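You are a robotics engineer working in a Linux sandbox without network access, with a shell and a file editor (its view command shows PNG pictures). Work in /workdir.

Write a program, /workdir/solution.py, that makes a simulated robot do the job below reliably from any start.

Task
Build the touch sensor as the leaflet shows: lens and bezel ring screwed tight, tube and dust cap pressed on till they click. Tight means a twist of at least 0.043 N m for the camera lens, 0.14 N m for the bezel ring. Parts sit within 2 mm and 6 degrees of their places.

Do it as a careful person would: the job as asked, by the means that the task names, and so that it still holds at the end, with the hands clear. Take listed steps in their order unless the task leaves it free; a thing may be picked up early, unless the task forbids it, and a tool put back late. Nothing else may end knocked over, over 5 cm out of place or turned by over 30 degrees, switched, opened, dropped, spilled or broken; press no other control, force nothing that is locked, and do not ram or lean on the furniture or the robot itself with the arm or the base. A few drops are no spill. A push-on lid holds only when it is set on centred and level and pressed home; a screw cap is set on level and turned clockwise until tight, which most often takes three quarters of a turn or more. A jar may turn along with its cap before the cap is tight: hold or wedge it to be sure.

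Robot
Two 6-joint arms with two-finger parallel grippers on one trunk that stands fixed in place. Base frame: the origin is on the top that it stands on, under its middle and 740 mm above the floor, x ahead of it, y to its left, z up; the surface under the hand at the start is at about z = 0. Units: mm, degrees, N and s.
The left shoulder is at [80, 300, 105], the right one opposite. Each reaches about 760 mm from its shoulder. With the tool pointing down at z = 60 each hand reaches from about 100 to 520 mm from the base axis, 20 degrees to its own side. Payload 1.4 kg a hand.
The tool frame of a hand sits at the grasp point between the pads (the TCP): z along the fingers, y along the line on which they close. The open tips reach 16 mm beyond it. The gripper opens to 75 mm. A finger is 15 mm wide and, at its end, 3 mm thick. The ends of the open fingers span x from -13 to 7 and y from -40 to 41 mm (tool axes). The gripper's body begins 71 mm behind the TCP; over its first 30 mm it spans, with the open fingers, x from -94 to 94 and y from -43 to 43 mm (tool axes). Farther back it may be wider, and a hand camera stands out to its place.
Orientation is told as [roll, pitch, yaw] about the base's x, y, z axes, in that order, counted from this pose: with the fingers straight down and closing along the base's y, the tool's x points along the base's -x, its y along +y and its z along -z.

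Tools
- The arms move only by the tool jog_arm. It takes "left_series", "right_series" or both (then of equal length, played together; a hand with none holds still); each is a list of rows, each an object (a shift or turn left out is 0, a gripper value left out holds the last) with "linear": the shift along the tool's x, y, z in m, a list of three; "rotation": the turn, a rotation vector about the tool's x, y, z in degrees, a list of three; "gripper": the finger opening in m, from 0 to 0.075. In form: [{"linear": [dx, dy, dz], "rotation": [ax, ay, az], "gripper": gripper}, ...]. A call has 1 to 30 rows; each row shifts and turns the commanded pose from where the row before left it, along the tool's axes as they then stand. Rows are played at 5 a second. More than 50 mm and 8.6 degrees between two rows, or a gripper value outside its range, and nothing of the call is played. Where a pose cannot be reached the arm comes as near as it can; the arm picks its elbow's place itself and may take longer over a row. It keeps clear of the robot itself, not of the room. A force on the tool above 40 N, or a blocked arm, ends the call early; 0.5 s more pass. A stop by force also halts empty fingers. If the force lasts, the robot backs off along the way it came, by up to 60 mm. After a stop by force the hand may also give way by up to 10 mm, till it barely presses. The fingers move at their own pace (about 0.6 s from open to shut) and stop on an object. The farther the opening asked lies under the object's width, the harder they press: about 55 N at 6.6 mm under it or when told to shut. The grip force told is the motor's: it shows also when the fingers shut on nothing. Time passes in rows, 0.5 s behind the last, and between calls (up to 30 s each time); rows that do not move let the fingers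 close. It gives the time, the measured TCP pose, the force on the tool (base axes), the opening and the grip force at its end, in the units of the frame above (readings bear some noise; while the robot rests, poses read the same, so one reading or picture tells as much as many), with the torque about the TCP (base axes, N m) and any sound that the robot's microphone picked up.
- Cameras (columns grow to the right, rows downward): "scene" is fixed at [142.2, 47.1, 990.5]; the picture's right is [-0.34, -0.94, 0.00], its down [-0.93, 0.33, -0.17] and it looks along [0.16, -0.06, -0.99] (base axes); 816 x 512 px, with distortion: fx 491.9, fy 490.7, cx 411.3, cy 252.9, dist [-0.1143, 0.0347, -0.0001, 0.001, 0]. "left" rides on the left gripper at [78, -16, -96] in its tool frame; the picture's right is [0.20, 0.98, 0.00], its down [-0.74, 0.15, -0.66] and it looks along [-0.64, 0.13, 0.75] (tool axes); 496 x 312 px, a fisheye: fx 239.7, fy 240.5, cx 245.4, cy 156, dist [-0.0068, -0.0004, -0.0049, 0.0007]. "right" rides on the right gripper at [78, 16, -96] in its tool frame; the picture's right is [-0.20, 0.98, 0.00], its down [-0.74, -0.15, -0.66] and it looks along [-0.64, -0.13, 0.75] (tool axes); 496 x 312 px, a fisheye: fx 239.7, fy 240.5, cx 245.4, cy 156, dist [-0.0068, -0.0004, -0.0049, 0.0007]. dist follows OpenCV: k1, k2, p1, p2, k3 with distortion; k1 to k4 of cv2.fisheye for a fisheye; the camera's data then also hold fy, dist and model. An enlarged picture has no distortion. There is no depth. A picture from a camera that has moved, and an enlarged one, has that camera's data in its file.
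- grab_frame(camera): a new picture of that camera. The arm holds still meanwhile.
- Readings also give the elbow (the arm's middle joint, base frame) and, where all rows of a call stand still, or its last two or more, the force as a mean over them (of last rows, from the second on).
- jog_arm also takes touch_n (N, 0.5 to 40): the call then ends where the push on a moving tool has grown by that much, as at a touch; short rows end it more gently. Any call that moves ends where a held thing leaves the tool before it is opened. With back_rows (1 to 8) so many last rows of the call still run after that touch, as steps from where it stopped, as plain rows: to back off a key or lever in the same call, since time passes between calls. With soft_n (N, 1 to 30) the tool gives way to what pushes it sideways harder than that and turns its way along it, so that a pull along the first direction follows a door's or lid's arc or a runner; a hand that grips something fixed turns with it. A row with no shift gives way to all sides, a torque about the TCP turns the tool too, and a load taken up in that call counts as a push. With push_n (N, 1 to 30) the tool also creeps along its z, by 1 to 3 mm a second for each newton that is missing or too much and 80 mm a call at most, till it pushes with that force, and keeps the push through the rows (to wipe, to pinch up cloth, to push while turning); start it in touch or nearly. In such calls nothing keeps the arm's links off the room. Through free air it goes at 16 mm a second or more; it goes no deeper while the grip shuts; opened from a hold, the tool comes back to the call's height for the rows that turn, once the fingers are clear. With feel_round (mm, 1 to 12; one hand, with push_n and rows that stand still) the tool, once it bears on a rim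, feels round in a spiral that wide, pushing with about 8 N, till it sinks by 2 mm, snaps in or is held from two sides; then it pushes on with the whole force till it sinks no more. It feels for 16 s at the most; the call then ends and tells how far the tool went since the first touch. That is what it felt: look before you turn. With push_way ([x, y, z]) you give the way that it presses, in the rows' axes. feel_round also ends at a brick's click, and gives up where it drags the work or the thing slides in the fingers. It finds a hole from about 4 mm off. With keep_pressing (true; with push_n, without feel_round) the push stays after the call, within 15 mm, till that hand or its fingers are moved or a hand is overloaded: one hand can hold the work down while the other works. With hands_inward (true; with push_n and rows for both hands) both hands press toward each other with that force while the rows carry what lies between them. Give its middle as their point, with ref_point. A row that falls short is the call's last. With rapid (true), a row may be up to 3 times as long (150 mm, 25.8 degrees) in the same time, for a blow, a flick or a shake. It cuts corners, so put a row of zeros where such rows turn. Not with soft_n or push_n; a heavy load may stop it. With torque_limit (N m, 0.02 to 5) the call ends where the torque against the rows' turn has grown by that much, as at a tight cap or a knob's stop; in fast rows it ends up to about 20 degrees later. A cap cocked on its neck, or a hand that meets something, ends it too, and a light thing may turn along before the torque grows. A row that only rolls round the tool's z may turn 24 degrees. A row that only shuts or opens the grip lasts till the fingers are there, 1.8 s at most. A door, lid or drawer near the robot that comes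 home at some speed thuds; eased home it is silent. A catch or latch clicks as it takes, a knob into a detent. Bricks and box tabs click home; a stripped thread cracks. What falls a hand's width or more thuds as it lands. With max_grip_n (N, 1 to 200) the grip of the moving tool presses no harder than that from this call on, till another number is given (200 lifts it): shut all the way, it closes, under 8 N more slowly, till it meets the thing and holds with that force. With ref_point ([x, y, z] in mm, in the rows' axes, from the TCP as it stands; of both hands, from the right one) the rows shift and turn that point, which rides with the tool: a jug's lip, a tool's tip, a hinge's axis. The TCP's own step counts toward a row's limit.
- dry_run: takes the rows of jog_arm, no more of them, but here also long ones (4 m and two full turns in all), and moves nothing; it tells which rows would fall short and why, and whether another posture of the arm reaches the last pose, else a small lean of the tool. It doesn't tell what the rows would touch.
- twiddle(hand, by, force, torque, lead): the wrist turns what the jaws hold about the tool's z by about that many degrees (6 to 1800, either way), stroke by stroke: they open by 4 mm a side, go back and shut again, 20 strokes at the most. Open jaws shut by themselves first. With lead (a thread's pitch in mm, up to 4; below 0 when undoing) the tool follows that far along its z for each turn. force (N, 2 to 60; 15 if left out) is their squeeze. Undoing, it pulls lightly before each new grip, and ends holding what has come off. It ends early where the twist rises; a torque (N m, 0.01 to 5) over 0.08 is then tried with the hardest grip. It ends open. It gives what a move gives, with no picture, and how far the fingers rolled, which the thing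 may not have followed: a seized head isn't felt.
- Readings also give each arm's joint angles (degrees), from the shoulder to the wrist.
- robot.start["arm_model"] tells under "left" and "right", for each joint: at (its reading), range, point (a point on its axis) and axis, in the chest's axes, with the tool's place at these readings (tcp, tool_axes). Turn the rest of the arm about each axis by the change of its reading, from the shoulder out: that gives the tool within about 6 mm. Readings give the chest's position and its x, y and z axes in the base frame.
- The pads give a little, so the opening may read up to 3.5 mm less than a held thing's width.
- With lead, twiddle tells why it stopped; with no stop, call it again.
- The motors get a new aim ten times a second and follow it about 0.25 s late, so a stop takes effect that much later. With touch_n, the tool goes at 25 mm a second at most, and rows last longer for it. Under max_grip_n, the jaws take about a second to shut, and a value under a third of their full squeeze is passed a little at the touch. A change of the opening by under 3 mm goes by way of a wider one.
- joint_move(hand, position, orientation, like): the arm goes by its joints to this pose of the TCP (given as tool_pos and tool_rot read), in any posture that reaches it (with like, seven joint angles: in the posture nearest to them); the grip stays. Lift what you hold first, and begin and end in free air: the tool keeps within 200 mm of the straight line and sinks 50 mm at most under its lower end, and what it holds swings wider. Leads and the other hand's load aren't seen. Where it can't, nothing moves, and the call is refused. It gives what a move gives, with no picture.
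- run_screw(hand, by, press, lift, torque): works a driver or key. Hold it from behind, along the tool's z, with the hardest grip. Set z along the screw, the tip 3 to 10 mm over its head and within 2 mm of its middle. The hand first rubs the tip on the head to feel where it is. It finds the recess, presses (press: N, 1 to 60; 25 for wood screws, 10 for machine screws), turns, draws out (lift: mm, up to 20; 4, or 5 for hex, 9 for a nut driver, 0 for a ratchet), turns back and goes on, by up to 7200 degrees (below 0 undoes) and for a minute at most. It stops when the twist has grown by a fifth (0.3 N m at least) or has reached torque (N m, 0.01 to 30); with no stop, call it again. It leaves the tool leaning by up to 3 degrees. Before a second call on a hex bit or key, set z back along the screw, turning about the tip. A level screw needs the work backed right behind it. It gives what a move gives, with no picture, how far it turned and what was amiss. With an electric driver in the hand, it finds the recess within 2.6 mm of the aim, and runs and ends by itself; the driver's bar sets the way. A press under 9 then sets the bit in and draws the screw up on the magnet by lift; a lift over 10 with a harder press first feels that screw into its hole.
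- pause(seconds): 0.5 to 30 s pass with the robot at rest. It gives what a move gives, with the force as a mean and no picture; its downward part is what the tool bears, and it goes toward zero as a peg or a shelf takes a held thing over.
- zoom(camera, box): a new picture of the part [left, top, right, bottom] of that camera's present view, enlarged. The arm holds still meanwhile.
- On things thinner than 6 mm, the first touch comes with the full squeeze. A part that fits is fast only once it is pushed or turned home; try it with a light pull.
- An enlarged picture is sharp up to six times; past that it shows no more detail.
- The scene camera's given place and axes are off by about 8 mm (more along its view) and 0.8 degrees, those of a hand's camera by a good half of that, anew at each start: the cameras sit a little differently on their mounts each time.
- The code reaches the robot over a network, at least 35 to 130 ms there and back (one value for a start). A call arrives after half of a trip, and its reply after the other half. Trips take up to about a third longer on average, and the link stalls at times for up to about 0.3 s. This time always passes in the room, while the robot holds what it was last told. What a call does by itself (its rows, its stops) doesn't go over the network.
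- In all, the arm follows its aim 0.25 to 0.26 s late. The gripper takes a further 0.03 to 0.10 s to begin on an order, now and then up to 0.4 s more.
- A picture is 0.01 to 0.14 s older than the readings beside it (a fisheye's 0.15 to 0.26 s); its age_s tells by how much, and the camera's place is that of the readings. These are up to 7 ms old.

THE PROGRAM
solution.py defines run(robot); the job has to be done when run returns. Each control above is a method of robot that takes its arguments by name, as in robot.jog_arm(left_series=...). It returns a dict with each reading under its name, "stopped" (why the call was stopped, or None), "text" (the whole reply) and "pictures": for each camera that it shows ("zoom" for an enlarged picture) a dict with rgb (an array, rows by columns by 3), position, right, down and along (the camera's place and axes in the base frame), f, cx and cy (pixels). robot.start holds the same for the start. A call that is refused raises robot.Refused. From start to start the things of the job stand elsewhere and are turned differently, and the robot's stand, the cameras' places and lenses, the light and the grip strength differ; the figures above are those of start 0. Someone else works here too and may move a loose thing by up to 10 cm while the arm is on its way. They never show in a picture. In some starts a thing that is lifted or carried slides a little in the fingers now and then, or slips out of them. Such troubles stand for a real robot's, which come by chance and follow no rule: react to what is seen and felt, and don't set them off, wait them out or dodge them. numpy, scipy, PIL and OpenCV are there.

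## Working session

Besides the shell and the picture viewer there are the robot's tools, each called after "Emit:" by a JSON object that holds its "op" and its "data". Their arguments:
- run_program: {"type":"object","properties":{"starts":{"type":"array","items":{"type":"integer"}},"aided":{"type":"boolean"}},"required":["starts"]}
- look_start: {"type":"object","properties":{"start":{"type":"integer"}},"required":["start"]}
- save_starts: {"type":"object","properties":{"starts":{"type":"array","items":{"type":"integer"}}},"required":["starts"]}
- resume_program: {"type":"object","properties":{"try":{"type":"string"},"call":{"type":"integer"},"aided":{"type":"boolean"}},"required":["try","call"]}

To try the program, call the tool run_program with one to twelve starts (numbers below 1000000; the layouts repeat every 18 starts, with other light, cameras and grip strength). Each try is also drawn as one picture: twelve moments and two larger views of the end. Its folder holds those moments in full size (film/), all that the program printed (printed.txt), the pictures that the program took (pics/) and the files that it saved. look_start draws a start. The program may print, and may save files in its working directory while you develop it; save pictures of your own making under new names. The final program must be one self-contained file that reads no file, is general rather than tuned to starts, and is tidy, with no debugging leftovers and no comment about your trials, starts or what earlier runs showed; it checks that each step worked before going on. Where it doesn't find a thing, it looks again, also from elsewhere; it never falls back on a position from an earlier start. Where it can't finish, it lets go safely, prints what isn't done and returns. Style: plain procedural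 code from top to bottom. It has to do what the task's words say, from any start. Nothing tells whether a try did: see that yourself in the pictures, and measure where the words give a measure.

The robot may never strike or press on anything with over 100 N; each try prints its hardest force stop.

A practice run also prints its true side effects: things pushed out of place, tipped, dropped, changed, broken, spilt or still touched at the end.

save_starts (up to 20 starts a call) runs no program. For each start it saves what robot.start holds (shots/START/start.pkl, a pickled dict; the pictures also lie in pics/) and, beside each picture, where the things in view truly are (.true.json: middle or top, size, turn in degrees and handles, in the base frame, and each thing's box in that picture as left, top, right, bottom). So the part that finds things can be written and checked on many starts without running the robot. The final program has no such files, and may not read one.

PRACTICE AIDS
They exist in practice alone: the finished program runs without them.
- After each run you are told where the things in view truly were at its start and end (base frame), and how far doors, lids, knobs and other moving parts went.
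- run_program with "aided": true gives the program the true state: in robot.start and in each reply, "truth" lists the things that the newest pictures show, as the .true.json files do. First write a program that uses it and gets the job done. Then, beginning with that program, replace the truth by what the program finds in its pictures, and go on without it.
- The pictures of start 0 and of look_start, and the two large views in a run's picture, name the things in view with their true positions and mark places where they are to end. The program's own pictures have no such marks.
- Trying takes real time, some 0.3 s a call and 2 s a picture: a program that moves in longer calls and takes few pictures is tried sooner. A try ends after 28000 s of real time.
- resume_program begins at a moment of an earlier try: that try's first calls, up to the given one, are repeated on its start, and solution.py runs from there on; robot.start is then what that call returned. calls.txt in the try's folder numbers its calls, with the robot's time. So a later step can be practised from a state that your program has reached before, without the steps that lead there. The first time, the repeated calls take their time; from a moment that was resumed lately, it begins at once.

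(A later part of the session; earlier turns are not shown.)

```bash
cd /workdir && cat src/h*
```

```text
# ---------------------------------------------------------------- picking up and putting down

MOST_LEAN = 42      # any more, and the gripper's body would meet the table
GENTLY = dict(board=20, lens=20)    # the squeeze for the delicate parts


def reach_at(height):
    """How far from its base an arm can hold its fingers straight down, with the TCP at this height."""
    return 468 - 0.25 * height - 0.005 * height ** 2


def hover_height(name):
    """The height of a part's underside as it comes over the build."""
    return max([HEIGHT['foot']] + [SEAT[part] + HEIGHT[part] for part in ORDER[:ORDER.index(name)]]) + 16


def can_build(arm, name, spots, margin=0):
    """At which of these places of the foot an arm can put a part on."""
    distance = np.linalg.norm(spots[..., :2] - arm.base[:2], axis=-1)
    return ((distance > 180 + margin) & (distance < reach_at(hover_height(name) + TIPS[name] + 4) - margin)
            & (np.linalg.norm(spots[..., :2], axis=-1) > 120 + margin))


def hand_yaw(pose, yaw):
    """The yaw of a hand that stands over a thing, turned from it by yaw about the thing's own axis."""
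    return heading(pose[:3, :3] @ along(yaw + 90)) - 90


def twist_at(arm, pose, yaw=0.0):
    return wrap(hand_yaw(pose, yaw) - heading(pose[:3, 3] - arm.base))


def opening_for(width):
    return min(75, width + 22)


def obstacles_near(name, spot):
    heights = height_map(name)
    near = (heights > 0) & (distances(spot) < 170)
    return np.c_[PLAN[near], heights[near]].astype(np.float32)


def crowding(tool, width, obstacles):
    """A cost for how near the open hand comes to obstacles."""
    offsets = carry(tool, hand_points(opening_for(width))).astype(np.float32)[:, None] - obstacles
    offsets[..., 2] = np.maximum(offsets[..., 2], 0)
    shortfall = np.maximum(0, 18 - np.sqrt((offsets ** 2).sum(-1).min(1, initial=1e4))) ** 2
    return shortfall.max() / 30 + shortfall.mean() / 8


def new_grasp(name, arm, yaw, lean):
    """A way to take a thing: the hand is turned from it by yaw, and leans about the line on which it closes.

    Close to the arm's base, the fingers may stay short of the thing's middle.
    """
    tilt, width, tips = tilt_of(bot.places[name]), WIDTH[name], TIPS[name]
    if name == 'board':
        width, tips = (36.5 if yaw % 180 else 20, -3) if tilt > 50 else (width, tips + abs(lean) / 16)
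    for part in ('tube', 'bezel'):
        if name == 'foot' and part in bot.done:
            width, tips = WIDTH[part], SEAT[part] + TIPS[part]
    return SimpleNamespace(name=name, arm=arm, yaw=yaw, lean=lean, width=width, tips=tips, level=tilt < LEVEL,
                           twist=twist_at(arm, bot.places[name], yaw), short=0)


def grasp_pose(grasp, over=None):
    """The tool round the thing, or drawn back along the fingers till it is so far over the thing's top."""
    pose = bot.places[grasp.name]
    outward = grasp.short * along(heading(pose[:3, 3] - grasp.arm.base))
    pads = upright(carry(pose, (0, 0, grasp.tips + 4)) + outward, hand_yaw(pose, grasp.yaw))
    tool = pads @ frame(axes=turn([0, -grasp.lean, 0]) @ DOWN) @ frame((0, 0, -12 if grasp.level else -9))
    heights, lowest = carry(pose, hull(grasp.name))[:, 2], carry(tool, hand_points(grasp.width))[:, 2].min()
    if over is None:
        return raised(tool, max(0, heights.min() + 2.5 - lowest))
    return tool @ frame((0, 0, (heights.max() + over - lowest) / tool[2, 2]))


def goes_straight_on(grasp):
    """Whether a part in this grasp can be put on the foot without changing hands or grasps."""
    if grasp.name == 'foot' or not grasp.level or abs(grasp.lean) > 12 or grasp.short:
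        return False
    foot = bot.places['foot']
    fits = grasp.name != 'board' or (grasp.yaw % 180 == 0 and abs(twist_at(grasp.arm, foot, grasp.yaw)) < 110)
    return fits and can_build(grasp.arm, grasp.name, foot[:3, 3])


def grasp_cost(grasp, obstacles):
    arm, pose, tool = grasp.arm, bot.places[grasp.name], grasp_pose(grasp)
    distance, skew = apart(pose[:3, 3], arm.base), tilt_of(inverse(pose) @ tool @ frame(axes=DOWN))
    cost = (crowding(tool, grasp.width, obstacles) + skew / (8 if grasp.level else 12) + 0.6 * (grasp.twist / 90) ** 2
            + max(0, distance - 400) / 40 + distance / 500 + 0.3 * arm.parked)
    if grasp.name != 'foot':
        cost += 6 * (not goes_straight_on(grasp)) + apart(bot.places['foot'][:3, 3], arm.base) / 200
    return cost + 4 * sum(tried.arm is arm and abs(tried.twist - grasp.twist) < 20 and tried.lean == grasp.lean
                          for tried in bot.failed_grasps)


def grasps(name, arms):
    """All ways to take a thing, the best first. One that has fallen over is taken so that it can be set upright."""
    pose, options = bot.places[name], []
    for arm in arms:
        if LEVEL < tilt_of(pose) < 180 - LEVEL:
            yaws = (0, 180) if abs(pose[2, 1]) < abs(pose[2, 0]) else (90, 270)
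        elif name == 'board':
            yaws = (0, 90, 180, 270) if tilt_of(pose) < LEVEL else (90, 270)
        else:
            yaws = np.arange(-105, 106, 15) - twist_at(arm, pose)
        leans = (-MOST_LEAN, -33, -24, -12, 0, 12, 24) + (33, MOST_LEAN) * int(tilt_of(pose) > LEVEL)
        options += [new_grasp(name, arm, yaw, lean) for yaw in yaws for lean in leans
                    if apart(pose[:3, 3], arm.base) < 620 and abs(twist_at(arm, pose, yaw)) < 115]
    obstacles = obstacles_near(name, pose[:3, 3])
    return sorted(options, key=lambda grasp: grasp_cost(grasp, obstacles))


def feasible(grasp, margin):
    """Whether the hand could take the thing so, were it by this margin nearer to the arm's base or farther off."""
    arm, tool = grasp.arm, grasp_pose(grasp)
    outward = margin * along(heading(tool[:3, 3] - arm.base))
    return in_reach(arm, frame(outward) @ raised(tool, 5)) and attainable(arm, frame(-outward) @ raised(tool, -margin))


def go_over(name, arms):
    """Brings an open hand over a thing, ready for the best grasp that it can get to."""
    options = grasps(name, arms)
    for margin, short in ((7, 0), (4, 4), (3, 9), (0, 0), (0, 10), (0, 25)):
        for grasp in options:
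            grasp.short = short
            arm, tool, above = grasp.arm, grasp_pose(grasp), grasp_pose(grasp, over=45)
            if not in_reach(arm, tool):
                continue
            make_way_for(arm)
            opening = 75 if margin > 4 else opening_for(grasp.width)
            if abs(grip_width(arm) - opening) > 4:
                set_fingers(arm, opening)
            above[2, 3] = max(above[2, 3], safe_heights(arm, [above])[0])
            path = feasible(grasp, margin) and route(arm, above, [grasp_pose(grasp, over=10), tool])
            if path:
                trace('grasp', name, arm.hand, 'cost', grasp_cost(grasp, obstacles_near(name, tool[:3, 3])), 'twist', grasp.twist, 'lean', grasp.lean, 'margin', margin, short, 'rows', len(path))
                travel(arm, above, path)
                return grasp
    bot.ruled_out.append(bot.places.pop(name)[:3, 3])
    raise Trouble(f'no hand can get to the {name}')


def note_held(arm, tool, pose):
    """Keeps where a thing sits in the fingers. A round one is counted as having the hand's yaw."""
    arm.held = inverse(tool) @ pose
    if arm.holding not in MARKS:
        arm.held = arm.held @ upright((0, 0, 0), heading(arm.held[1, :3]) - 90)


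def measure_held(arm, screens=()):
    name, shape = arm.holding, shape_of(arm.holding)
    view = hand_view(arm, (tool_pose(arm) @ arm.held)[:3, 3], RADIUS[name] + 18 + 0.3 * HEIGHT[name])
    for span in (4, 12):
        pose, agreement = fit([view], shape, [view.tool @ arm.held], span, span, span, view.screens + list(screens))
        trace('held', name, gap_between(view.tool @ arm.held, pose), agreement, keep=(view, shape, pose))
        if agreement > AGREES:
            note_held(arm, view.tool, pose)
            return view
    raise Trouble(f'the {name} does not sit well in the fingers')


def get_set_over(name, arms):
    """Follows a thing with a hand till the hand stands over it, ready for a grasp."""
    for looks in range(5):
        grasp = go_over(name, arms)
        believed, pose = bot.places[name], locate(grasp.arm, name)
        if pose is None:
            bot.failed_grasps.append(grasp)
            del bot.places[name]
            raise Trouble(f'the {name} is not where it was')
        step = gap_between(tool_pose(grasp.arm), grasp_pose(grasp, over=45))
        in_line = np.hypot(*step[:2]) < 18 and abs(step[5]) < 15
        as_thought = pose[:3, 2] @ believed[:3, 2] > 0.95 and grasp.level == (tilt_of(pose) < LEVEL)
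        if in_line and as_thought and grasp.short <= (10 if looks else 0) and feasible(grasp, 0 if looks else 4):
            return grasp
    raise Trouble(f'the hand does not get over the {name}')


def pick_up(name, arms):
    """Takes a thing and gives the grasp."""
    grasp = get_set_over(name, arms)
    arm = grasp.arm
    bot.failed_grasps.append(grasp)
    bot.touched = name
    if opening_for(grasp.width) < 75:
        set_fingers(arm, opening_for(grasp.width))
    glide(arm, grasp_pose(grasp, over=10))
    look_again(arm, name, 8)
    glide(arm, raised(grasp_pose(grasp), 2), pace=10)
    pose = look_again(arm, name, 5)
    settle(arm, grasp_pose(grasp), (0, 0, 14), 1.0, vertical=1.3, angular=1.2, tries=6)
    if np.linalg.norm(gap_between(tool_pose(arm), grasp_pose(grasp))[:3]) > 5:
        raise Trouble(f'the fingers do not get round the {name}')
    set_fingers(arm, 0, GENTLY.get(name, 200))
    trace('closed', name, grip_width(arm))
    if not grips(arm, grasp.width):
        raise Trouble(f'the fingers missed the {name}')
    arm.holding, arm.width = name, grasp.width
    note_held(arm, tool_pose(arm), pose)
    bot.failed_grasps.pop()
    bot.scene_places[name] = None
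    del bot.places[name]
    glide(arm, raised(tool_pose(arm), 32 if name == 'foot' else 20))
    measure_held(arm)
    return grasp


def let_go(arm):
    """Opens the fingers and lifts them clear of the thing. Gives the thing's pose."""
    relax(arm, 2)
    tool, name, arm.holding = tool_pose(arm), arm.holding, None
    set_fingers(arm, opening_for(arm.width), squeeze=200)
    rise = carry(tool @ arm.held, hull(name))[:, 2].max() + 14 - carry(tool, (0, 0, 16))[2]
    glide(arm, raised(tool_pose(arm), rise), pace=10)
    return tool @ arm.held


def set_down_pose(arm):
    """The tool's pose, closing along y, that stands the held thing on the origin as upright as the hand can lean."""
    wanted = upright((0, 0, 0), 90 - heading(inverse(arm.held)[:3, 1])) @ inverse(arm.held)
    lean = np.degrees(np.arctan2(wanted[0, 2], -wanted[2, 2]))
    for most in range(MOST_LEAN + 15, MOST_LEAN - 1, -3):
        tool = frame(axes=turn([0, lean - np.clip(lean, -most, most), 0])) @ wanted
        thing, hand = (carry(tool, points)[:, 2].min()
                       for points in (carry(arm.held, hull(arm.holding)), hand_points(arm.width)))
        if hand > thing:
            break
    return frame(-np.r_[middle_of(arm.holding, tool @ arm.held)[:2], min(thing, hand)]) @ tool


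def put_down(arm, spot, taker=None):
    """Stands the held thing on a spot, turned so that it is easy to take again. Tells whether it got there."""
    name, options, over_origin = arm.holding, [], set_down_pose(arm)
    obstacles, tilt = obstacles_near(name, spot), tilt_of(over_origin @ arm.held)
    for twist in range(-105, 106, 15):
        tool = upright((*spot[:2], 0), heading(spot[:2] - arm.base[:2]) + twist) @ over_origin
        cost = crowding(tool, arm.width, obstacles) + (abs(abs(twist) - 90) / 20 if tilt > 15 else abs(twist) / 100)
        if name == 'board' and taker and tilt < 50:
            places = tool @ arm.held, bot.places['foot']
            twists = np.abs([[twist_at(taker, place, yaw) for place in places] for yaw in (0, 180)])
            cost += (twists.sum(1) / 100 + np.maximum(0, twists.max(1) - 90) / 2).min()
        options.append((-cost, tool))
    for _, tool in best_few(options, len(options)):
        above = raised(tool, 35 if name == 'foot' else 22)
        path = in_reach(arm, raised(tool, 10)) and route(arm, above, [tool])
        if path:
            travel(arm, above, path)
            for depth in (4, 9, 14):
                glide(arm, raised(tool, -depth), pace=6)
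                trace('put down', name, tool_pose(arm)[2, 3] - tool[2, 3], 'tilt', tilt, 'twist', stance(arm, tool)[3])
                if tool_pose(arm)[2, 3] > tool[2, 3] - depth + 3:
                    break
            if tilt_of(tool @ frame(axes=DOWN)) > 30:
                bot.fallen, bot.lost_at, bot.ruled_out = name, spot, []
            pose = let_go(arm)
            bot.places[name] = upright((*middle_of(name, pose)[:2], 0), heading(pose[:3, 0]) * (name in MARKS))
            return True
    return False


def room_map(without):
    """For each place on the table, how far it is to the nearest obstacle."""
    return cv2.distanceTransform((height_map(without) == 0).astype(np.uint8), cv2.DIST_L2, 5) * 2 * CELL


def awkwardness(arm):
    distance = distances(arm.base)
    return np.maximum(0, distance - 370) / 12 + np.maximum(0, 220 - distance) / 8 + 1e3 * (distance > 440)


def set_aside(arm):
    """Puts the held thing on a free spot, where the arm that is nearest to the foot can take it."""
    name, foot = arm.holding, bot.places.get('foot')
    taker = None if foot is None else min(bot.arms, key=lambda other: apart(foot[:3, 3], other.base))
    leaning = tilt_of(arm.held @ frame(axes=DOWN)) > 30
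    room, wanted = room_map(name), 130 if leaning else RADIUS[name] + 45
    cost = (np.maximum(0, wanted - room) / 4 + 1e4 * (room < RADIUS[name] + 6) + awkwardness(arm)
            + awkwardness(arm if leaning else taker or arm) + distances(tool_pose(arm)[:3, 3]) / 150)
    for _ in range(5):
        spot = PLAN[np.unravel_index(cost.argmin(), cost.shape)]
        trace('set aside', name, spot, cost.min())
        if put_down(arm, spot, taker):
            return
        cost[distances(spot) < 50] = np.inf
    raise Trouble(f'the {name} cannot be put down')


def handovers(spots, margin):
    """The number of parts that would have to change hands, with the foot at these places."""
    count = 0
    for name in ORDER[len(bot.done):]:
        builders = [can_build(arm, name, spots, margin) for arm in bot.arms]
        takers = [name not in bot.places or apart(bot.places[name][:3, 3], arm.base) < 455 for arm in bot.arms]
        direct = (builders[0] & takers[0]) | (builders[1] & takers[1])
        count = count + np.where(direct, 0, np.where(builders[0] | builders[1], 1, 20))
    return count


def better_foot_spot():
    """A place for the foot that is worth moving it to, and the arm to move it; or None."""
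    here = bot.places['foot'][:3, 3]
    arm, room = min(bot.arms, key=lambda other: apart(here, other.base)), room_map('foot')
    cost = (handovers(PLAN, 22) + 3 + distances(here) / 150 + np.maximum(0, 84 - room) / 8
            + 1e3 * (room < 66) + awkwardness(arm))
    best = np.unravel_index(cost.argmin(), cost.shape)
    trace('foot spot', here[:2], handovers(here, 0), PLAN[best], cost[best], room[best])
    return (PLAN[best], arm) if cost[best] < handovers(here, 0) else None


def bring_foot_in_reach():
    move = better_foot_spot()
    if move:
        spot, arm = move
        pick_up('foot', [arm])
        if not put_down(arm, spot):
            set_aside(arm)
```

```bash
cd /workdir && cat src/i* src/j*
```

```text
# ---------------------------------------------------------------- putting a part on

# Heights at which a part is lined up anew, before it goes down over something.
STOPS = dict(tube=(29,), bezel=(88,))
# How the aim is shifted, along and across the camera's view, from try to try.
SHIFTS = ((0, 0), (0, 0), (1.2, 0), (-1.2, 0), (0, 1.2), (0, -1.2))


def over_foot(arm, height, yaw, shift=(0, 0)):
    """The tool's pose that has the held part on the foot's axis, at this height and yaw."""
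    return bot.places['foot'] @ upright((0, 0, height), yaw) @ frame((*shift, 0)) @ inverse(arm.held)


def held_place(arm):
    """Where the held part is in the foot's frame."""
    return (inverse(bot.places['foot']) @ tool_pose(arm) @ arm.held)[:3, 3]


def come_over_foot(arm):
    """Brings the held part over the foot. Gives the yaw at which it is to go on."""
    name = arm.holding
    for _ in range(4):
        search(['foot'])
        foot = bot.places['foot']
        yaws = [0] if name == 'board' else np.array([0, 30, -30, 60, -60, 90, -90]) - twist_at(arm, foot)
        for yaw in yaws:
            above, seated = over_foot(arm, hover_height(name), yaw), over_foot(arm, SEAT[name], yaw)
            path = in_reach(arm, raised(above, -18), seated) and route(arm, above, [seated])
            if path:
                break
        else:
            raise Trouble(f'the {arm.hand} hand cannot put the {name} on')
        travel(arm, above, path)
        if locate(arm, 'foot') is None:
            del bot.places['foot']
        elif np.hypot(*held_place(arm)[:2]) < 15 and abs(gap_between(foot, bot.places['foot'])[5]) < 12:
            return yaw
    raise Trouble('the foot is not found under the hand')


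def gauge(arm):
    """Measures the held part and the foot under it. Tells whether the foot is still there."""
    shape, foot = shape_of('foot'), bot.places['foot']
    close = measure_held(arm, [(shape, foot)])
    wide = view_of(arm, 'foot', foot, 5)
    found, agreement = fit([wide, close], shape, [levelled(foot)], 5, 5, 0.4, wide.screens + held_screen(arm, wide))
    if agreement > AGREES - 0.04:
        bot.places['foot'] = found
    trace('gauge', held_place(arm), gap_between(foot, found), agreement, keep=(wide, shape, found))
    return agreement > AGREES - 0.04


def shoulder_way(arm):
    """How the held part moves with a degree of the shoulder alone."""
    tool, rates = true_chain(arm, joints(arm))
    return rates_at(rates, tool[:3, :3] @ arm.held[:3, 3])[:3, 1]


def line_up(arm, height, yaw, shift, slack):
    """Holds the part so that the shoulder alone will take it to the foot's axis at this height, 4 mm lower."""
    def goal():
        way = shoulder_way(arm)
        return frame(way / way[2] * 4) @ over_foot(arm, height, yaw, shift)

    regain_step(arm)
    glide(arm, raised(goal(), 2), pace=8)
    for round_ in range(3):
        if not gauge(arm):
            return False
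        miss = np.hypot(*gap_between(tool_pose(arm) @ arm.held, goal() @ arm.held)[:2])
        if miss > 1.4 * slack or round_ == 0:
            settle(arm, goal(), arm.held[:3, 3], slack, vertical=1.3, angular=0.7, tries=10)
        if miss < 2.5 * slack and round_ > 0 or slack > 0.9:
            break
    return True


def sink(arm, height):
    """Lowers the part to a height, or till it bears. The other joints stay stuck, so the part cannot stray."""
    step = 1 / abs(shoulder_way(arm)[2])
    aim = joints(arm) + SAG
    aim[1] += FRICTION[1] + 1.5 * step
    for _ in range(12):
        aim[1] += 1.5 * step
        follow(arm, [aim.copy()])
        if held_place(arm)[2] < height or (aim - SAG - joints(arm))[1] > FRICTION[1] + 4 * step:
            break
    trace('sunk', held_place(arm), _)


def press(arm, yaw, shift, force):
    """Presses the part down, rocking the wrist a little against friction. Gives the height that it comes to."""
    aim = bearing(arm, postures(arm, [over_foot(arm, held_place(arm)[2], yaw, shift)])[0], force)
    aim[1] += FRICTION[1]
    rocking = [aim + 0.9 * np.r_[0, 0, 0, along(angle)] for angle in range(0, 480, 60)]
    follow(arm, list(np.linspace(arm.aim, aim, 3)[1:]) + rocking + [aim])
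    trace('pressed', force, held_place(arm), bot.reply[arm.hand + '_wrist_force'], bot.reply.get('heard'))
    return held_place(arm)[2]


def slide_home(arm, yaw, shift):
    """Lets a part in as far as it goes without force. Tells whether it went."""
    name = arm.holding
    rest = THREADS.get(name, SEAT[name])
    entered = ENTRY[name] - min(3, 0.55 * (ENTRY[name] - rest))
    sink(arm, entered - 0.5)
    for force in (2, 4, 7, 10):
        if entered < held_place(arm)[2] < (ENTRY[name] - 1.3 if force > 4 else np.inf):
            press(arm, yaw, shift, force)
    if held_place(arm)[2] > ENTRY[name] - 2:
        return False
    if held_place(arm)[2] > rest + 3:
        glide(arm, over_foot(arm, rest, yaw), pace=3, rest=0)
    return any(press(arm, yaw, (0, 0), force) < rest + (2 if force < 7 else 3) for force in (2, 4, 7))


def snap_home(arm, yaw, shift):
    """Presses a part on till it clicks. Tells whether it did."""
    name, bot.sounds = arm.holding, ''
    sink(arm, ENTRY[name] - 3)
    for force in (3, 6, 10, 14, 18, 22, 26, 30):
        height = press(arm, yaw, shift, force)
        if 'snap' in bot.sounds or 'click' in bot.sounds:
            press(arm, yaw, (0, 0), force)
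            return True
        if force >= 6 and height > ENTRY[name] + 2.5:
            break
    return False


def insert(arm):
    """Puts the held part in its place on the foot and lets go."""
    name, yaw = arm.holding, None
    for shift in SHIFTS:
        if yaw is None:
            yaw = come_over_foot(arm)
            if not all(line_up(arm, height - 4, yaw, (0, 0), 1.0) for height in STOPS.get(name, ())):
                yaw = None
                continue
        if not line_up(arm, ENTRY[name] - 0.5, yaw, shift, 0.45 if name == 'board' else 0.65):
            yaw = None
        elif (snap_home if name in SNAPS else slide_home)(arm, yaw, shift):
            if name in SNAPS:
                relax(arm, 4)
            bot.seats[name], bot.turned = THREADS.get(name, SEAT[name]), 0
            let_go(arm)
            return
        else:
            relax(arm, 3)
            glide(arm, raised(tool_pose(arm), ENTRY[name] + 5 - held_place(arm)[2]), pace=4)
    raise Trouble(f'the {name} does not go on')


def turning_pose(arm, name, twist, rise=0):
    """The tool round a part on the build, along its axis."""
    foot = bot.places['foot']
    return foot @ upright((0, 0, SEAT[name] + TIPS[name] + 17.5 + rise), twist - twist_at(arm, foot)) @ frame(axes=DOWN)


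def clear_of(name):
    """How far the fingers rise from their grip on a part to be clear of it."""
    return HEIGHT[name] - TIPS[name] + 14


def visit_foot(name):
    """Brings an empty hand over the part that is on the build. Gives its arm."""
    for _ in range(4):
        search(['foot'])
        foot = bot.places['foot']
        arm = min(bot.arms, key=lambda other: abs(apart(foot[:3, 3], other.base) - 270) + 30 * other.parked)
        set_fingers(arm, 75, squeeze=200)
        goals = (turning_pose(arm, name, twist, clear_of(name) + 8) for twist in (0, 45, -45, 90, -90))
        travel(arm, next((goal for goal in goals if route(arm, goal)), turning_pose(arm, name, 0, clear_of(name))))
        if locate(arm, 'foot') is None:
            del bot.places['foot']
        elif apart(foot[:3, 3], bot.places['foot'][:3, 3]) < 15:
            return arm
    raise Trouble('the foot is not found under the hand')


def find_foot_under(arm):
    """Measures the whole build under the hand afresh."""
    view = view_of(arm, 'foot', bot.places['foot'], 12)
    pose = recognise(view, 'foot', levelled(bot.places['foot']), 12, 6, 0.7, 24, AGREES - 0.04)
    if pose is None:
        raise Trouble('the foot is no longer where it was seen')
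    bot.places['foot'] = pose
    return view


def looks_seated(arm, name):
    """Whether the camera shows a part straight and at its height on the build."""
    find_foot_under(arm)
    foot, beneath = bot.places['foot'], {part: seat for part, seat in bot.seats.items() if part != name}
    seat = foot @ frame((0, 0, bot.seats[name]))
    view = view_of(arm, name, seat, 14)
    screens = view.screens + [(stack_shape(beneath), foot)]
    pose, agreement = fit([view], SHAPES[name], [raised(seat, 2)], 4, 5, 3, screens)
    offset, eye = inverse(seat) @ pose, carry(inverse(seat), view.pose[:3, 3])
    # A single view tells the distance poorly, so the part may slide a little along the line of sight toward the axis.
    place = offset[:3, 3] - eye * np.clip(offset[:2, 3] @ eye[:2] / (eye[:2] @ eye[:2]), 0, 2 / np.linalg.norm(eye))
    trace('inspect', name, place, tilt_of(offset), agreement, keep=(view, SHAPES[name], pose))
    return agreement > AGREES and np.hypot(*place[:2]) < 2.5 and place[2] < 2.2 and tilt_of(offset) < 5


def inspect(arm, name):
    """Looks at a part that was let go on the build, in doubt from a second side. Tells whether it sits right."""
    if grip_width(arm) < 70:
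        set_fingers(arm, 75)
    if looks_seated(arm, name):
        return True
    twist = stance(arm, tool_pose(arm))[3]
    roll_to(arm, name, twist - np.copysign(55, twist), clear_of(name) + 8)
    return looks_seated(arm, name)


# ---------------------------------------------------------------- screwing

# The twist that counts as tight (N m), the push while turning, and the squeeze, at which the pads slip before
# the thread can come to harm.
TIGHT, PUSH, SQUEEZE = dict(lens=0.10, bezel=0.24), dict(lens=1, bezel=5), dict(lens=21, bezel=24)
THREAD_TURN = 1090      # about how far both threads turn till they are home


def roll_to(arm, name, twist, rise=0):
    """Swings the open hand round a part."""
    start = stance(arm, tool_pose(arm))[3]
    twists = start + (twist - start) * eased(int(abs(twist - start) / 5.2) + 3)
    follow(arm, with_lead(arm, postures(arm, [turning_pose(arm, name, side, rise) for side in twists])), rest=1)


def stroke_ends(arm, name):
    """The twists between which the hand can swing round a part."""
    for ends in ((105, -105), (60, -105), (105, -60), (60, -60), (20, -80), (80, -20), (30, -30)):
        twists = np.r_[np.linspace(stance(arm, tool_pose(arm))[3], ends[0], 10), np.linspace(ends[0], ends[1] - 8, 15)]
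        poses = [turning_pose(arm, name, twist) for twist in twists]
        if in_reach(arm, *poses) and not rehearse(arm, postures(arm, poses)):
            return ends
    raise Trouble(f'there is no room to turn the {name}')


def turn_on(arm, name, angle):
    """Turns the gripped part clockwise from wherever the hand has yielded to. Gives the twist that it takes."""
    here, spin = tool_pose(arm), np.r_[0, 0, 0, -angle * bot.places['foot'][:3, 2]]
    shares = np.linspace(0, 1, int(angle / 7) + 2)[1:]
    follow(arm, with_lead(arm, postures(arm, [nudged(here, spin * share) for share in shares]), PUSH[name]))
    bot.turned += angle
    bot.seats[name] = np.interp(bot.turned, (0, THREAD_TURN), (THREADS[name], SEAT[name]))
    trace('turn', stance(arm, tool_pose(arm))[3], bot.reply[arm.hand + '_torque'][2], grip_width(arm), gap_between(turning_pose(arm, name, stance(arm, tool_pose(arm))[3]), tool_pose(arm)), bot.reply[arm.hand + '_wrist_force'], bot.reply.get('heard', ''))
    return bot.reply[arm.hand + '_torque'][2]


def screw(arm, name):
    """Turns a part clockwise, stroke by stroke, till it is tight."""
    regain_step(arm)
    first, last = stroke_ends(arm, name)
    arm.anchors.append(None)
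    for twist in (last, (first + last) / 2, first):
        roll_to(arm, name, twist, clear_of(name))
        take_note(arm, 'foot', find_foot_under(arm), bot.places['foot'])
    trace('errors', arm.errors)
    set_fingers(arm, opening_for(WIDTH[name]))
    glide(arm, turning_pose(arm, name, first), pace=10)
    pieces, tight = round((first - last) / 20), False
    for _ in range(int(1.6 * THREAD_TURN / (first - last))):
        find_foot_under(arm)
        settle(arm, turning_pose(arm, name, first), (0, 0, 12), 1.0, vertical=1.5, angular=0.7, tries=6)
        set_fingers(arm, 0, SQUEEZE[name])
        if not grips(arm, WIDTH[name]):
            raise Trouble(f'the fingers missed the {name}')
        tight = any(turn_on(arm, name, (first - last) / pieces) > TIGHT[name] and turn_on(arm, name, 7) > TIGHT[name]
                    for _ in range(pieces))
        relax(arm)
        set_fingers(arm, opening_for(WIDTH[name]), squeeze=200)
        if tight:
            break
        roll_to(arm, name, first)
    glide(arm, raised(tool_pose(arm), clear_of(name)), pace=10)
    if not tight:
        raise Trouble(f'the {name} does not get tight')
    bot.seats[name] = SEAT[name]
    if bot.turned < 0.85 * THREAD_TURN and not inspect(arm, name):
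        raise Trouble(f'the {name} jams before it is home')


# ---------------------------------------------------------------- the job

PATIENCE = 900      # seconds for one part


def free_hands():
    """After a mishap: stands a held thing on the table, or opens the fingers and lifts them clear."""
    for arm in bot.arms:
        if arm.holding and grips(arm, arm.width):
            set_aside(arm)
        elif arm.holding or not arm.parked:
            if arm.holding:
                bot.lost_at, bot.ruled_out, arm.holding = tool_pose(arm)[:3, 3], [], None
            set_fingers(arm, min(75, grip_width(arm) + 14), squeeze=200)
            relax(arm)
            here = tool_pose(arm)
            with suppress(Trouble):
                glide(arm, raised(here, max(0, safe_heights(arm, [here])[0] - here[2, 3])), pace=12)


def add_part(name):
    """Brings one part from wherever it lies to its place. Tells whether it is there, or was only handed on."""
    if name in bot.seats:
        arm = visit_foot(name)
    else:
        search(['foot', name])
        bring_foot_in_reach()
        bot.lost_at = bot.places[name][:3, 3]
        grasp = pick_up(name, bot.arms)
        arm = grasp.arm
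        if not goes_straight_on(grasp):
            set_aside(arm)
            return False
        insert(arm)
    if name not in SNAPS and bot.turned == 0 and not inspect(arm, name):
        bot.places[name] = bot.places['foot'] @ frame((0, 0, bot.seats.pop(name)))
        raise Trouble(f'the {name} does not sit right')
    if name in THREADS:
        screw(arm, name)
    return True


def keep_trying(name):
    """Works on a part till it is in its place, or till there is no more hope. Tells whether it is."""
    bot.failed_grasps, bot.touched, bot.fallen, bot.ruled_out = [], None, None, []
    trace('=====', name, part=name)
    give_up_at, mishaps, tidy = bot.reply['t'] + PATIENCE, 0, True
    for _ in range(16):
        try:
            if not tidy:
                free_hands()
            tidy = True
            if add_part(name):
                return True
        except (Trouble, bot.robot.Refused) as trouble:
            print(f'{name}: {trouble}')
            mishaps, tidy = mishaps + 1, False
            if bot.touched == name or mishaps > 1:
                bot.fallen = name
        if bot.reply['t'] > give_up_at:
            break
    return False


def get_ready():
    scan_scene(bot.robot.start['pictures']['scene'], [])
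    for arm in bot.arms:
        regain_step(arm)
        path = route(arm, pose_at(arm, 210, 0, 125))
        if path:
            follow(arm, with_lead(arm, path), rest=2)
        find_mount(arm)
    search(['foot'] + ORDER)


def run(robot):
    bot.robot, bot.reply, bot.sounds = robot, robot.start, ''
    bot.arms = [new_arm(hand, robot.start) for hand in HANDS]
    bot.places, bot.scene_places, bot.seats, bot.done = {}, {}, {}, []
    bot.mat, bot.first_scene = np.zeros(PLAN.shape[:2], bool), None
    bot.fallen, bot.lost_at = None, np.zeros(3)
    try:
        get_ready()
    except (Trouble, robot.Refused) as trouble:
        print(trouble)
    for name in ORDER:
        if not keep_trying(name):
            break
        bot.done.append(name)
    try:
        free_hands()
        make_way_for()
    except (Trouble, robot.Refused) as trouble:
        print(trouble)
    left = ORDER[len(bot.done):]
    print('Not done: ' + ', '.join(left) if left else 'The touch sensor is built.')
```

```bash
cd /workdir && cat src/f* && cat t22.py st.py ed.py
```

```text
# ---------------------------------------------------------------- looking closely

AGREES = 0.35
LEVEL = 10      # a thing that tilts more has fallen over or leans on something
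ERROR_DOUBT = np.array([1, 2, 2, 2.5, 2.5, 2.5, 3, 3, 3, 1, 1, 1, 0.7, 0.7, 20, 20, 2])


def enlarge(camera, pose, middle, radius):
    """An enlarged picture of what lies within radius of a point."""
    lens = bot.robot.start['pictures'][camera]
    height, width = lens['rgb'].shape[:2]
    u, v = np.clip(wide_pixels(lens, pose, middle), 20, (width - 20, height - 20))
    half = max(26 if camera in HANDS else 50, lens['f'] * np.arctan(radius / np.linalg.norm(middle - pose[:3, 3])))
    box = [max(0, u - half), max(0, v - half), min(width, u + half), min(height, v + half)]
    return ask('zoom', camera=camera, box=[int(side) for side in box])['pictures']['zoom']


def hand_view(arm, middle, radius):
    """A close view by a hand's camera, with the arm's joints and the tool's pose as they were then."""
    tool = tool_pose(arm)
    view = make_view(enlarge(arm.hand, tool @ arm.mount, middle, radius), tool @ arm.mount)
    view.q, view.tool, view.screens = joints(arm), tool, [(dict(fingers=grip_width(arm)), tool)]
    return view


def view_of(arm, name, pose, span):
    height = height_of(name)
    return hand_view(arm, carry(pose, (0, 0, 0.45 * height)), 1.05 * RADIUS[name] + 0.15 * height + span)


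def find_mount(arm):
    """Measures where the camera sits relative to the fingertips."""
    shifts = []
    for opening in (50, 62, 75):
        set_fingers(arm, opening)
        view = hand_view(arm, tool_pose(arm)[:3, 3], opening / 2 + 22)
        view.pose = arm.mount
        shape = finger_edges(opening, view.pose[:3, 3])
        found = [refine([view], shape, start, frame(), [6, 6, 6, 0.2, 0.2, 0.2])
                 for _, start in best_few(rough_places(view, shape, frame(), 12, 12), 6)]
        shifts.append(gap_between(frame(), max(found, key=lambda pair: pair[1], default=(frame(), 0))[0]))
    arm.mount = inverse(nudged(frame(), np.median(shifts, axis=0))) @ arm.mount
    trace('mount', np.array(shifts)[:, :3].ravel())


def learn_errors(arm):
    """Finds the arm's errors that best put each sighted thing level on the table and in one place.

    An anchor is the place of a thing as the scene camera saw it, or None.
    """
    count, size = len(ERROR_DOUBT), len(ERROR_DOUBT) + 3 * len(arm.anchors)
    places = {}
    for round_ in range(4):
        normal = np.diag(np.r_[1 / ERROR_DOUBT ** 2, np.full(size - count, 1e-9)])
        right = np.r_[-arm.errors / ERROR_DOUBT ** 2, np.zeros(size - count)]
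        for q, in_tool, index, doubt in arm.sightings:
            tool, rates = true_chain(arm, q)
            pose, slot = tool @ in_tool, count + 3 * index
            place = places.setdefault(index, np.r_[pose[:2, 3], heading(pose[:3, 0])])
            rates = np.hstack([rates, np.kron(np.eye(2), tool[:3, :3]), rates @ bending(q), np.eye(6, 3),
                               np.zeros((6, size - count))])
            rates = rates_at(rates, pose[:3, 3] - tool[:3, 3])
            rates[[0, 1, 5], [slot, slot + 1, slot + 2]] = -1
            miss = np.r_[place[:2] - pose[:2, 3], -pose[2, 3], np.degrees(np.cross(pose[:3, 2], (0, 0, 1))[:2]),
                         wrap(place[2] - heading(pose[:3, 0]))]
            trust = 1 / doubt ** 2 / (1 + (round_ > 0) * np.sum((miss / doubt) ** 2) / 16)
            normal += rates.T @ (rates * trust[:, None])
            right += rates.T @ (miss * trust)
        for index, anchor in enumerate(arm.anchors):
            if anchor is not None and index in places:
                slots, miss = [count + 3 * index, count + 3 * index + 1], anchor - places[index][:2]
                trust = 1 / (25 + (round_ > 0) * miss @ miss / 4)
                normal[slots, slots] += trust
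                right[slots] += trust * miss
        step = np.linalg.solve(normal, right)
        arm.errors = arm.errors + step[:count]
        for index in places:
            places[index] = places[index] + step[count + 3 * index:][:3]
    for other in bot.arms:
        if other is arm or not other.sightings:
            other.errors[14:16] = arm.errors[14:16]
            other.base = other.points[0] + other.errors[14:]


def take_note(arm, name, view, pose):
    """Keeps a hand's sight of a thing, learns from it where the thing stands on the table, and gives its pose."""
    in_tool, foot = inverse(view.tool) @ pose, bot.places.get('foot')
    on_foot = name != 'foot' and foot is not None and apart(foot[:3, 3], pose[:3, 3]) < 50
    low = abs(pose[2, 3]) < (9 if len(arm.sightings) > 2 else 35)
    if low and not on_foot and tilt_of(pose) < LEVEL + 4 * (not arm.sightings):
        tilt = 0.4 if name == 'foot' else 1.2
        doubt = np.array([1, 1, 1.5, tilt, tilt, tilt if name in MARKS else 1e3])
        arm.sightings.append((view.q, in_tool, len(arm.anchors) - 1, doubt))
        learn_errors(arm)
    bot.places[name] = true_chain(arm, view.q)[0] @ in_tool
    return bot.places[name]


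def marked_way_round(view, name, pose):
    """The pose, or the pose turned half round, whichever has the yellow mark in its place."""
    votes = []
    for side in (1, -1):
        spot = carry(pose, np.multiply(MARKS[name], (side, side, 1)))
        sight = view.pose[:3, 3] - spot
        ray = spot + RAY_STEPS[1:, None] * sight / np.linalg.norm(sight)
        hidden = any(inside(shape, carry(inverse(place), ray), 0).any()
                     for shape, place in [(shape_of(name), pose)] + view.screens)
        patch = spot + np.array([(x, y, 0) for x in (-1.5, 0, 1.5) for y in (-1.5, 0, 1.5)])
        _, warm, green = tints(sample(view.rgb, project(view, patch))).T
        yellow = np.percentile(rising(warm, 0.3, 0.6) * rising(green, 0, 0.1), 70)
        votes.append(yellow if hidden else 2 * yellow - 0.5)
    trace('mark', name, np.array(votes))
    return pose if votes[0] >= votes[1] - 0.1 else pose @ upright((0, 0, 0), 180)


def recognise(view, name, near, span, depth, swing, yaw_doubt, least=AGREES):
    """The pose of a thing that is thought to be near a pose, or None where the view does not show it there."""
    step = 4 if name == 'foot' else 10
    yaws = np.arange(-(yaw_doubt // step), yaw_doubt // step + 1) * step if name in MARKS else (0,)
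    guesses = [near @ upright((0, 0, 0), yaw) for yaw in yaws]
    pose, agreement = fit([view], shape_of(name), guesses, span, depth, swing, view.screens, 3 + len(yaws) // 8)
    trace('recognise', name, span, gap_between(near, pose), agreement, keep=(view, shape_of(name), pose))
    if agreement < least:
        return None
    return marked_way_round(view, name, pose) if name in MARKS and tilt_of(pose) < LEVEL else pose


def jiggled(view, shape, pose, middle, angle):
    """The likeliest place of a shape that may be turned about its middle by about this angle round each axis."""
    poses = [pose @ frame(middle, turn(angle * (np.array(steps) - 1))) @ frame(-middle) for steps in np.ndindex(3, 3, 3)]
    return best_few([place for other in poses for place in rough_places(view, shape, other, 2, 4, view.screens)], 1)


def explained(view, name, shape, pose):
    """The share of the edges round a thing that its shape in this pose accounts for."""
    strength, middle = saturate(np.sqrt(view.sharp[..., 0] + view.sharp[..., 2])) ** 4, middle_of(name, pose)
    radius = view.f * (np.hypot(RADIUS[name], HEIGHT[name] / 2) + 8) / np.linalg.norm(middle - view.pose[:3, 3])
    strength *= np.linalg.norm(np.indices(strength.shape).T - project(view, middle)[::-1], axis=-1).T < radius
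    pixels = project(view, carry(pose, visible_edges(view, shape, pose, view.screens, 0.4)[0]))
    drawn = np.zeros(strength.shape, np.uint8)
    drawn[tuple(np.int_(pixels[in_picture(view, pixels)] + 0.5).T[::-1])] = 1
    drawn = cv2.dilate(drawn, cv2.getStructuringElement(cv2.MORPH_ELLIPSE, (7, 7)))
    return (strength * drawn).sum() / (strength.sum() + 1)


def recognise_lying(view, name, spot, tilt, depth):
    """The likeliest pose, after its merit (0 to 1), of a thing that lies near a spot with about this tilt."""
    shape = dict(SHAPES[name], rings=SHAPES[name]['rings'] + [(*ring, 0) for ring in DETAILS.get(name, ())])
    starts, found = [], []
    for guess in lying_poses(name, spot, tilt):
        places = rough_places(view, shape, guess, *((14, 0) if tilt % 180 else (20, depth)), view.screens)
        starts += best_few(places, 1 if tilt % 180 or name == 'board' else 4)
    for angle, count in ((10, 4), (5, 2)) if tilt % 180 else ():
        starts = [best for _, pose in best_few(starts, count)
                  for best in jiggled(view, shape, pose, middle_of(name, frame()), angle)]
    for _, start in best_few(starts, 4):
        pose, agreement = refine([view], shape, start, start, [10] * 3 + [6] * 3, view.screens)
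        afloat, slant = carry(pose, hull(name))[:, 2].min() - spot[2], abs(wrap(tilt_of(pose), 90))
        merit = np.sqrt(agreement * explained(view, name, shape, pose)) / (1 + (afloat / depth / 2) ** 2)
        shown, whole = (len(visible_edges(view, shape, pose, screens)[0]) for screens in (view.screens, ()))
        merit *= min(1, 1.4 * shown / whole) * (1 if slant < 12 else 0.85)
        found.append((merit + 0.01 * (tilt_of(pose) < LEVEL), pose))
    merit, pose = max(found, key=lambda pair: pair[0], default=(0, frame()))
    trace('lying', name, spot, tilt, tilt_of(pose), merit, keep=(view, shape, pose) if tilt == 0 or merit > 0.3 else None)
    return merit, pose


def recognise_fallen(views, name, depth):
    """The view and the pose of a thing that may lie any way up in one of some views (spot, view); or None."""
    merit, pose, view = 0.3, None, None
    for tilt in (0, 90, 30, 60) if name == 'disc' else (0, 180, 99 if name == 'board' else 90, 30, 60, 123, 150):
        options = [(*recognise_lying(other, name, spot, tilt, depth), other) for spot, other in views]
        merit, pose, view = best_few([(merit, pose, view)] + options, 1)[0]
        if merit > 0.5 and tilt:
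            break
    if pose is None:
        return None
    if name not in MARKS:
        return view, pose @ upright((0, 0, 0), heading(pose[2 if LEVEL < tilt_of(pose) < 180 - LEVEL else 0]))
    if tilt_of(pose) < LEVEL:
        return view, marked_way_round(view, name, pose)
    return view, pose @ upright((0, 0, 0), 180 * (pose[:3, 0] @ bot.places.get(name, pose)[:3, 0] < 0))


def look_again(arm, name, span):
    """Measures a thing's pose afresh where it was just seen."""
    view = view_of(arm, name, bot.places[name], span)
    view.screens += held_screen(arm, view)
    least = AGREES if tilt_of(bot.places[name]) < LEVEL else AGREES - 0.1
    pose = recognise(view, name, bot.places[name], span, span, 2, 0, least)
    if pose is None:
        raise Trouble(f'the {name} is no longer where it was seen')
    return take_note(arm, name, view, pose)


def held_screen(arm, view):
    return [(SHAPES[arm.holding], view.tool @ arm.held)] if arm.holding else []


def places_to_try(arm, name):
    """Where a hand's camera may find a thing, with the doubt of its yaw: first as last known, then by its looks."""
    believed = bot.places.get(name)
    if believed is not None:
        yield believed, 10
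    picture, camera = ask('grab_frame', camera=arm.hand)['pictures'][arm.hand], tool_pose(arm) @ arm.mount
    for merit, place in likely_places(picture, camera, name, 5):
        trace('candidate', name, place[:2, 3], merit)
        if merit > 0.08 and apart(place[:3, 3], camera[:3, 3]) < 300:
            yield place @ upright((0, 0, 0), 0 if believed is None else heading(believed[:3, 0])), 90


def locate_fallen(arm, name):
    """Looks for a thing that may have fallen, on the table or on the build. Gives its pose, or None."""
    believed, foot = middle_of(name, bot.places.get(name, tool_pose(arm))), bot.places.get('foot')
    picture, camera = ask('grab_frame', camera=arm.hand)['pictures'][arm.hand], tool_pose(arm) @ arm.mount
    spots = [believed * (1, 1, 0)] if name in bot.places else []
    for merit, place in fallen_places(picture, camera, name, believed):
        if merit > 0.06 and apart(place[:3, 3], believed) < 150 and all(apart(place[:3, 3], s) > 7 for s in spots):
            spots.append(place[:3, 3])
    if foot is not None:
        on_plate = [inside(SHAPES['foot'], carry(inverse(foot), spot + (0, 0, 6)), 0) for spot in spots]
        spots = [spot + (0, 0, 12 * high) for spot, high in zip(spots, on_plate)]
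        if apart(foot[:3, 3], believed) < 40:
            spots.insert(0, carry(foot, (0, 0, ENTRY[name] - 2)))
    views = [(spot, view_of(arm, name, frame(spot), 20)) for spot in spots[:3]]
    found = recognise_fallen(views, name, 8 if len(arm.sightings) > 2 else 20)
    if found is None:
        bot.ruled_out.append(believed)
        return None
    arm.anchors.append(None)
    bot.scene_places[name] = None
    return take_note(arm, name, *found)


def locate(arm, name):
    """Looks for a thing with a hand's camera. Gives its pose, or None."""
    if name == bot.fallen:
        return locate_fallen(arm, name)
    for place, yaw_doubt in places_to_try(arm, name):
        view = view_of(arm, name, place, 16)
        view.screens += held_screen(arm, view)
        swing = 0.5 if name == 'foot' and len(arm.sightings) > 2 else 3
        pose = recognise(view, name, levelled(place), 14, 20, swing, yaw_doubt)
        if pose is not None:
            anchor = bot.scene_places.get(name)
            if anchor is not None and apart(anchor, pose[:3, 3]) > (30 if arm.sightings else 60):
                anchor = bot.scene_places[name] = None
            arm.anchors.append(anchor)
            return take_note(arm, name, view, pose)
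    return None

from st import *
A,T=state('021_start17',158);arm=A['right']
arm.holding,arm.width='board',15.5
p=bot.places.pop('board');p[:3,3]=(164,-286,18);arm.held=inverse(tool_pose(arm))@p
print(stance(arm,tool_pose(arm)),joints(arm))
oo=set_down_pose(arm);spot=np.array([188,-576.])
for twist in range(-105,106,30):
    tool=upright((*spot,0),heading(spot-arm.base[:2])+twist)@oo
    print(twist,stance(arm,tool),in_reach(arm,raised(tool,10)))
tool=upright((*spot,0),heading(spot-arm.base[:2])+0)@oo
P0=sol.postures
def P(arm,poses):
    t0=time.time()
    try: return P0(arm,poses)
    except Trouble:
        for i in range(len(poses)):
            try: P0(arm,poses[i:i+1])
            except Trouble: print('fail',i,len(poses),stance(arm,poses[i]),solve(arm,poses[i]),round(time.time()-t0,1));break
        else: print('fail in sequence')
        raise
sol.postures=P
print(route(arm,raised(tool,22),[tool]) is not None)
"""rebuild a state offline: state(run, t)"""
import json,glob,sys,time,re
from lg import *
import sol
from PIL import Image
TN={'foot':'sensor foot','board':'camera board','ring':'light ring','disc':'acrylic disc','dome':'gel dome','lens':'camera lens','tube':'sensor tube','bezel':'bezel ring','cap':'dust cap'}
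def pic(f):
    d=json.load(open(f[:-3]+'json'));d['rgb']=np.array(Image.open(f).convert('RGB'));return d
def state(run,t1,scenes=3):
    A=setup(int(run.split('start')[1]));T={};t=0
    for c,k,rep,aim in loadall(f'runs/{run}/log.pkl'):
        t=rep.get('t',t)
        if t>t1: break
        if 'left_tool_pos' in rep: bot.reply=rep
        for x in rep.get('truth',()): T[x['name']]=x
    for l in open(f'runs/{run}/out.txt'):
        m=re.match(r'\d+ errors (left|right) \[(.*?)\]',l)
        if m: a=A[m.group(1)];a.errors=np.array(m.group(2).split(),float);a.base=a.points[0]+a.errors[14:]
    for a in bot.arms: a.aim=joints(a)
    for f in sorted(glob.glob(f'runs/{run}/pics/*_scene.png'))[:scenes]: scan_scene(pic(f),[])
    for n,tn in TN.items():
        if tn in T:
            bot.places[n]=upright((*(T[tn]['centre'][:2]+bot.arms[0].errors[14:16]),0),T[tn]['yaw']);bot.mat|=footprint(n,bot.places[n],12)
    sol.rehearse=lambda arm,path:''
    return A,T
def sub(fn,a,b,n=1):
    fn='/workdir/src/'+[f for f in __import__('os').listdir('/workdir/src') if f.startswith(fn+'_')][0]
    s=open(fn).read();assert s.count(a)>=1,(fn,a);assert n==0 or s.count(a)==n,(fn,a,s.count(a));open(fn,'w').write(s.replace(a,b))
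def cut(fn,a,b,new):
    fn='/workdir/src/'+[f for f in __import__('os').listdir('/workdir/src') if f.startswith(fn+'_')][0]
    s=open(fn).read();i=s.index(a);j=len(s) if b is None else s.index(b,i);open(fn,'w').write(s[:i]+new+s[j:])
```

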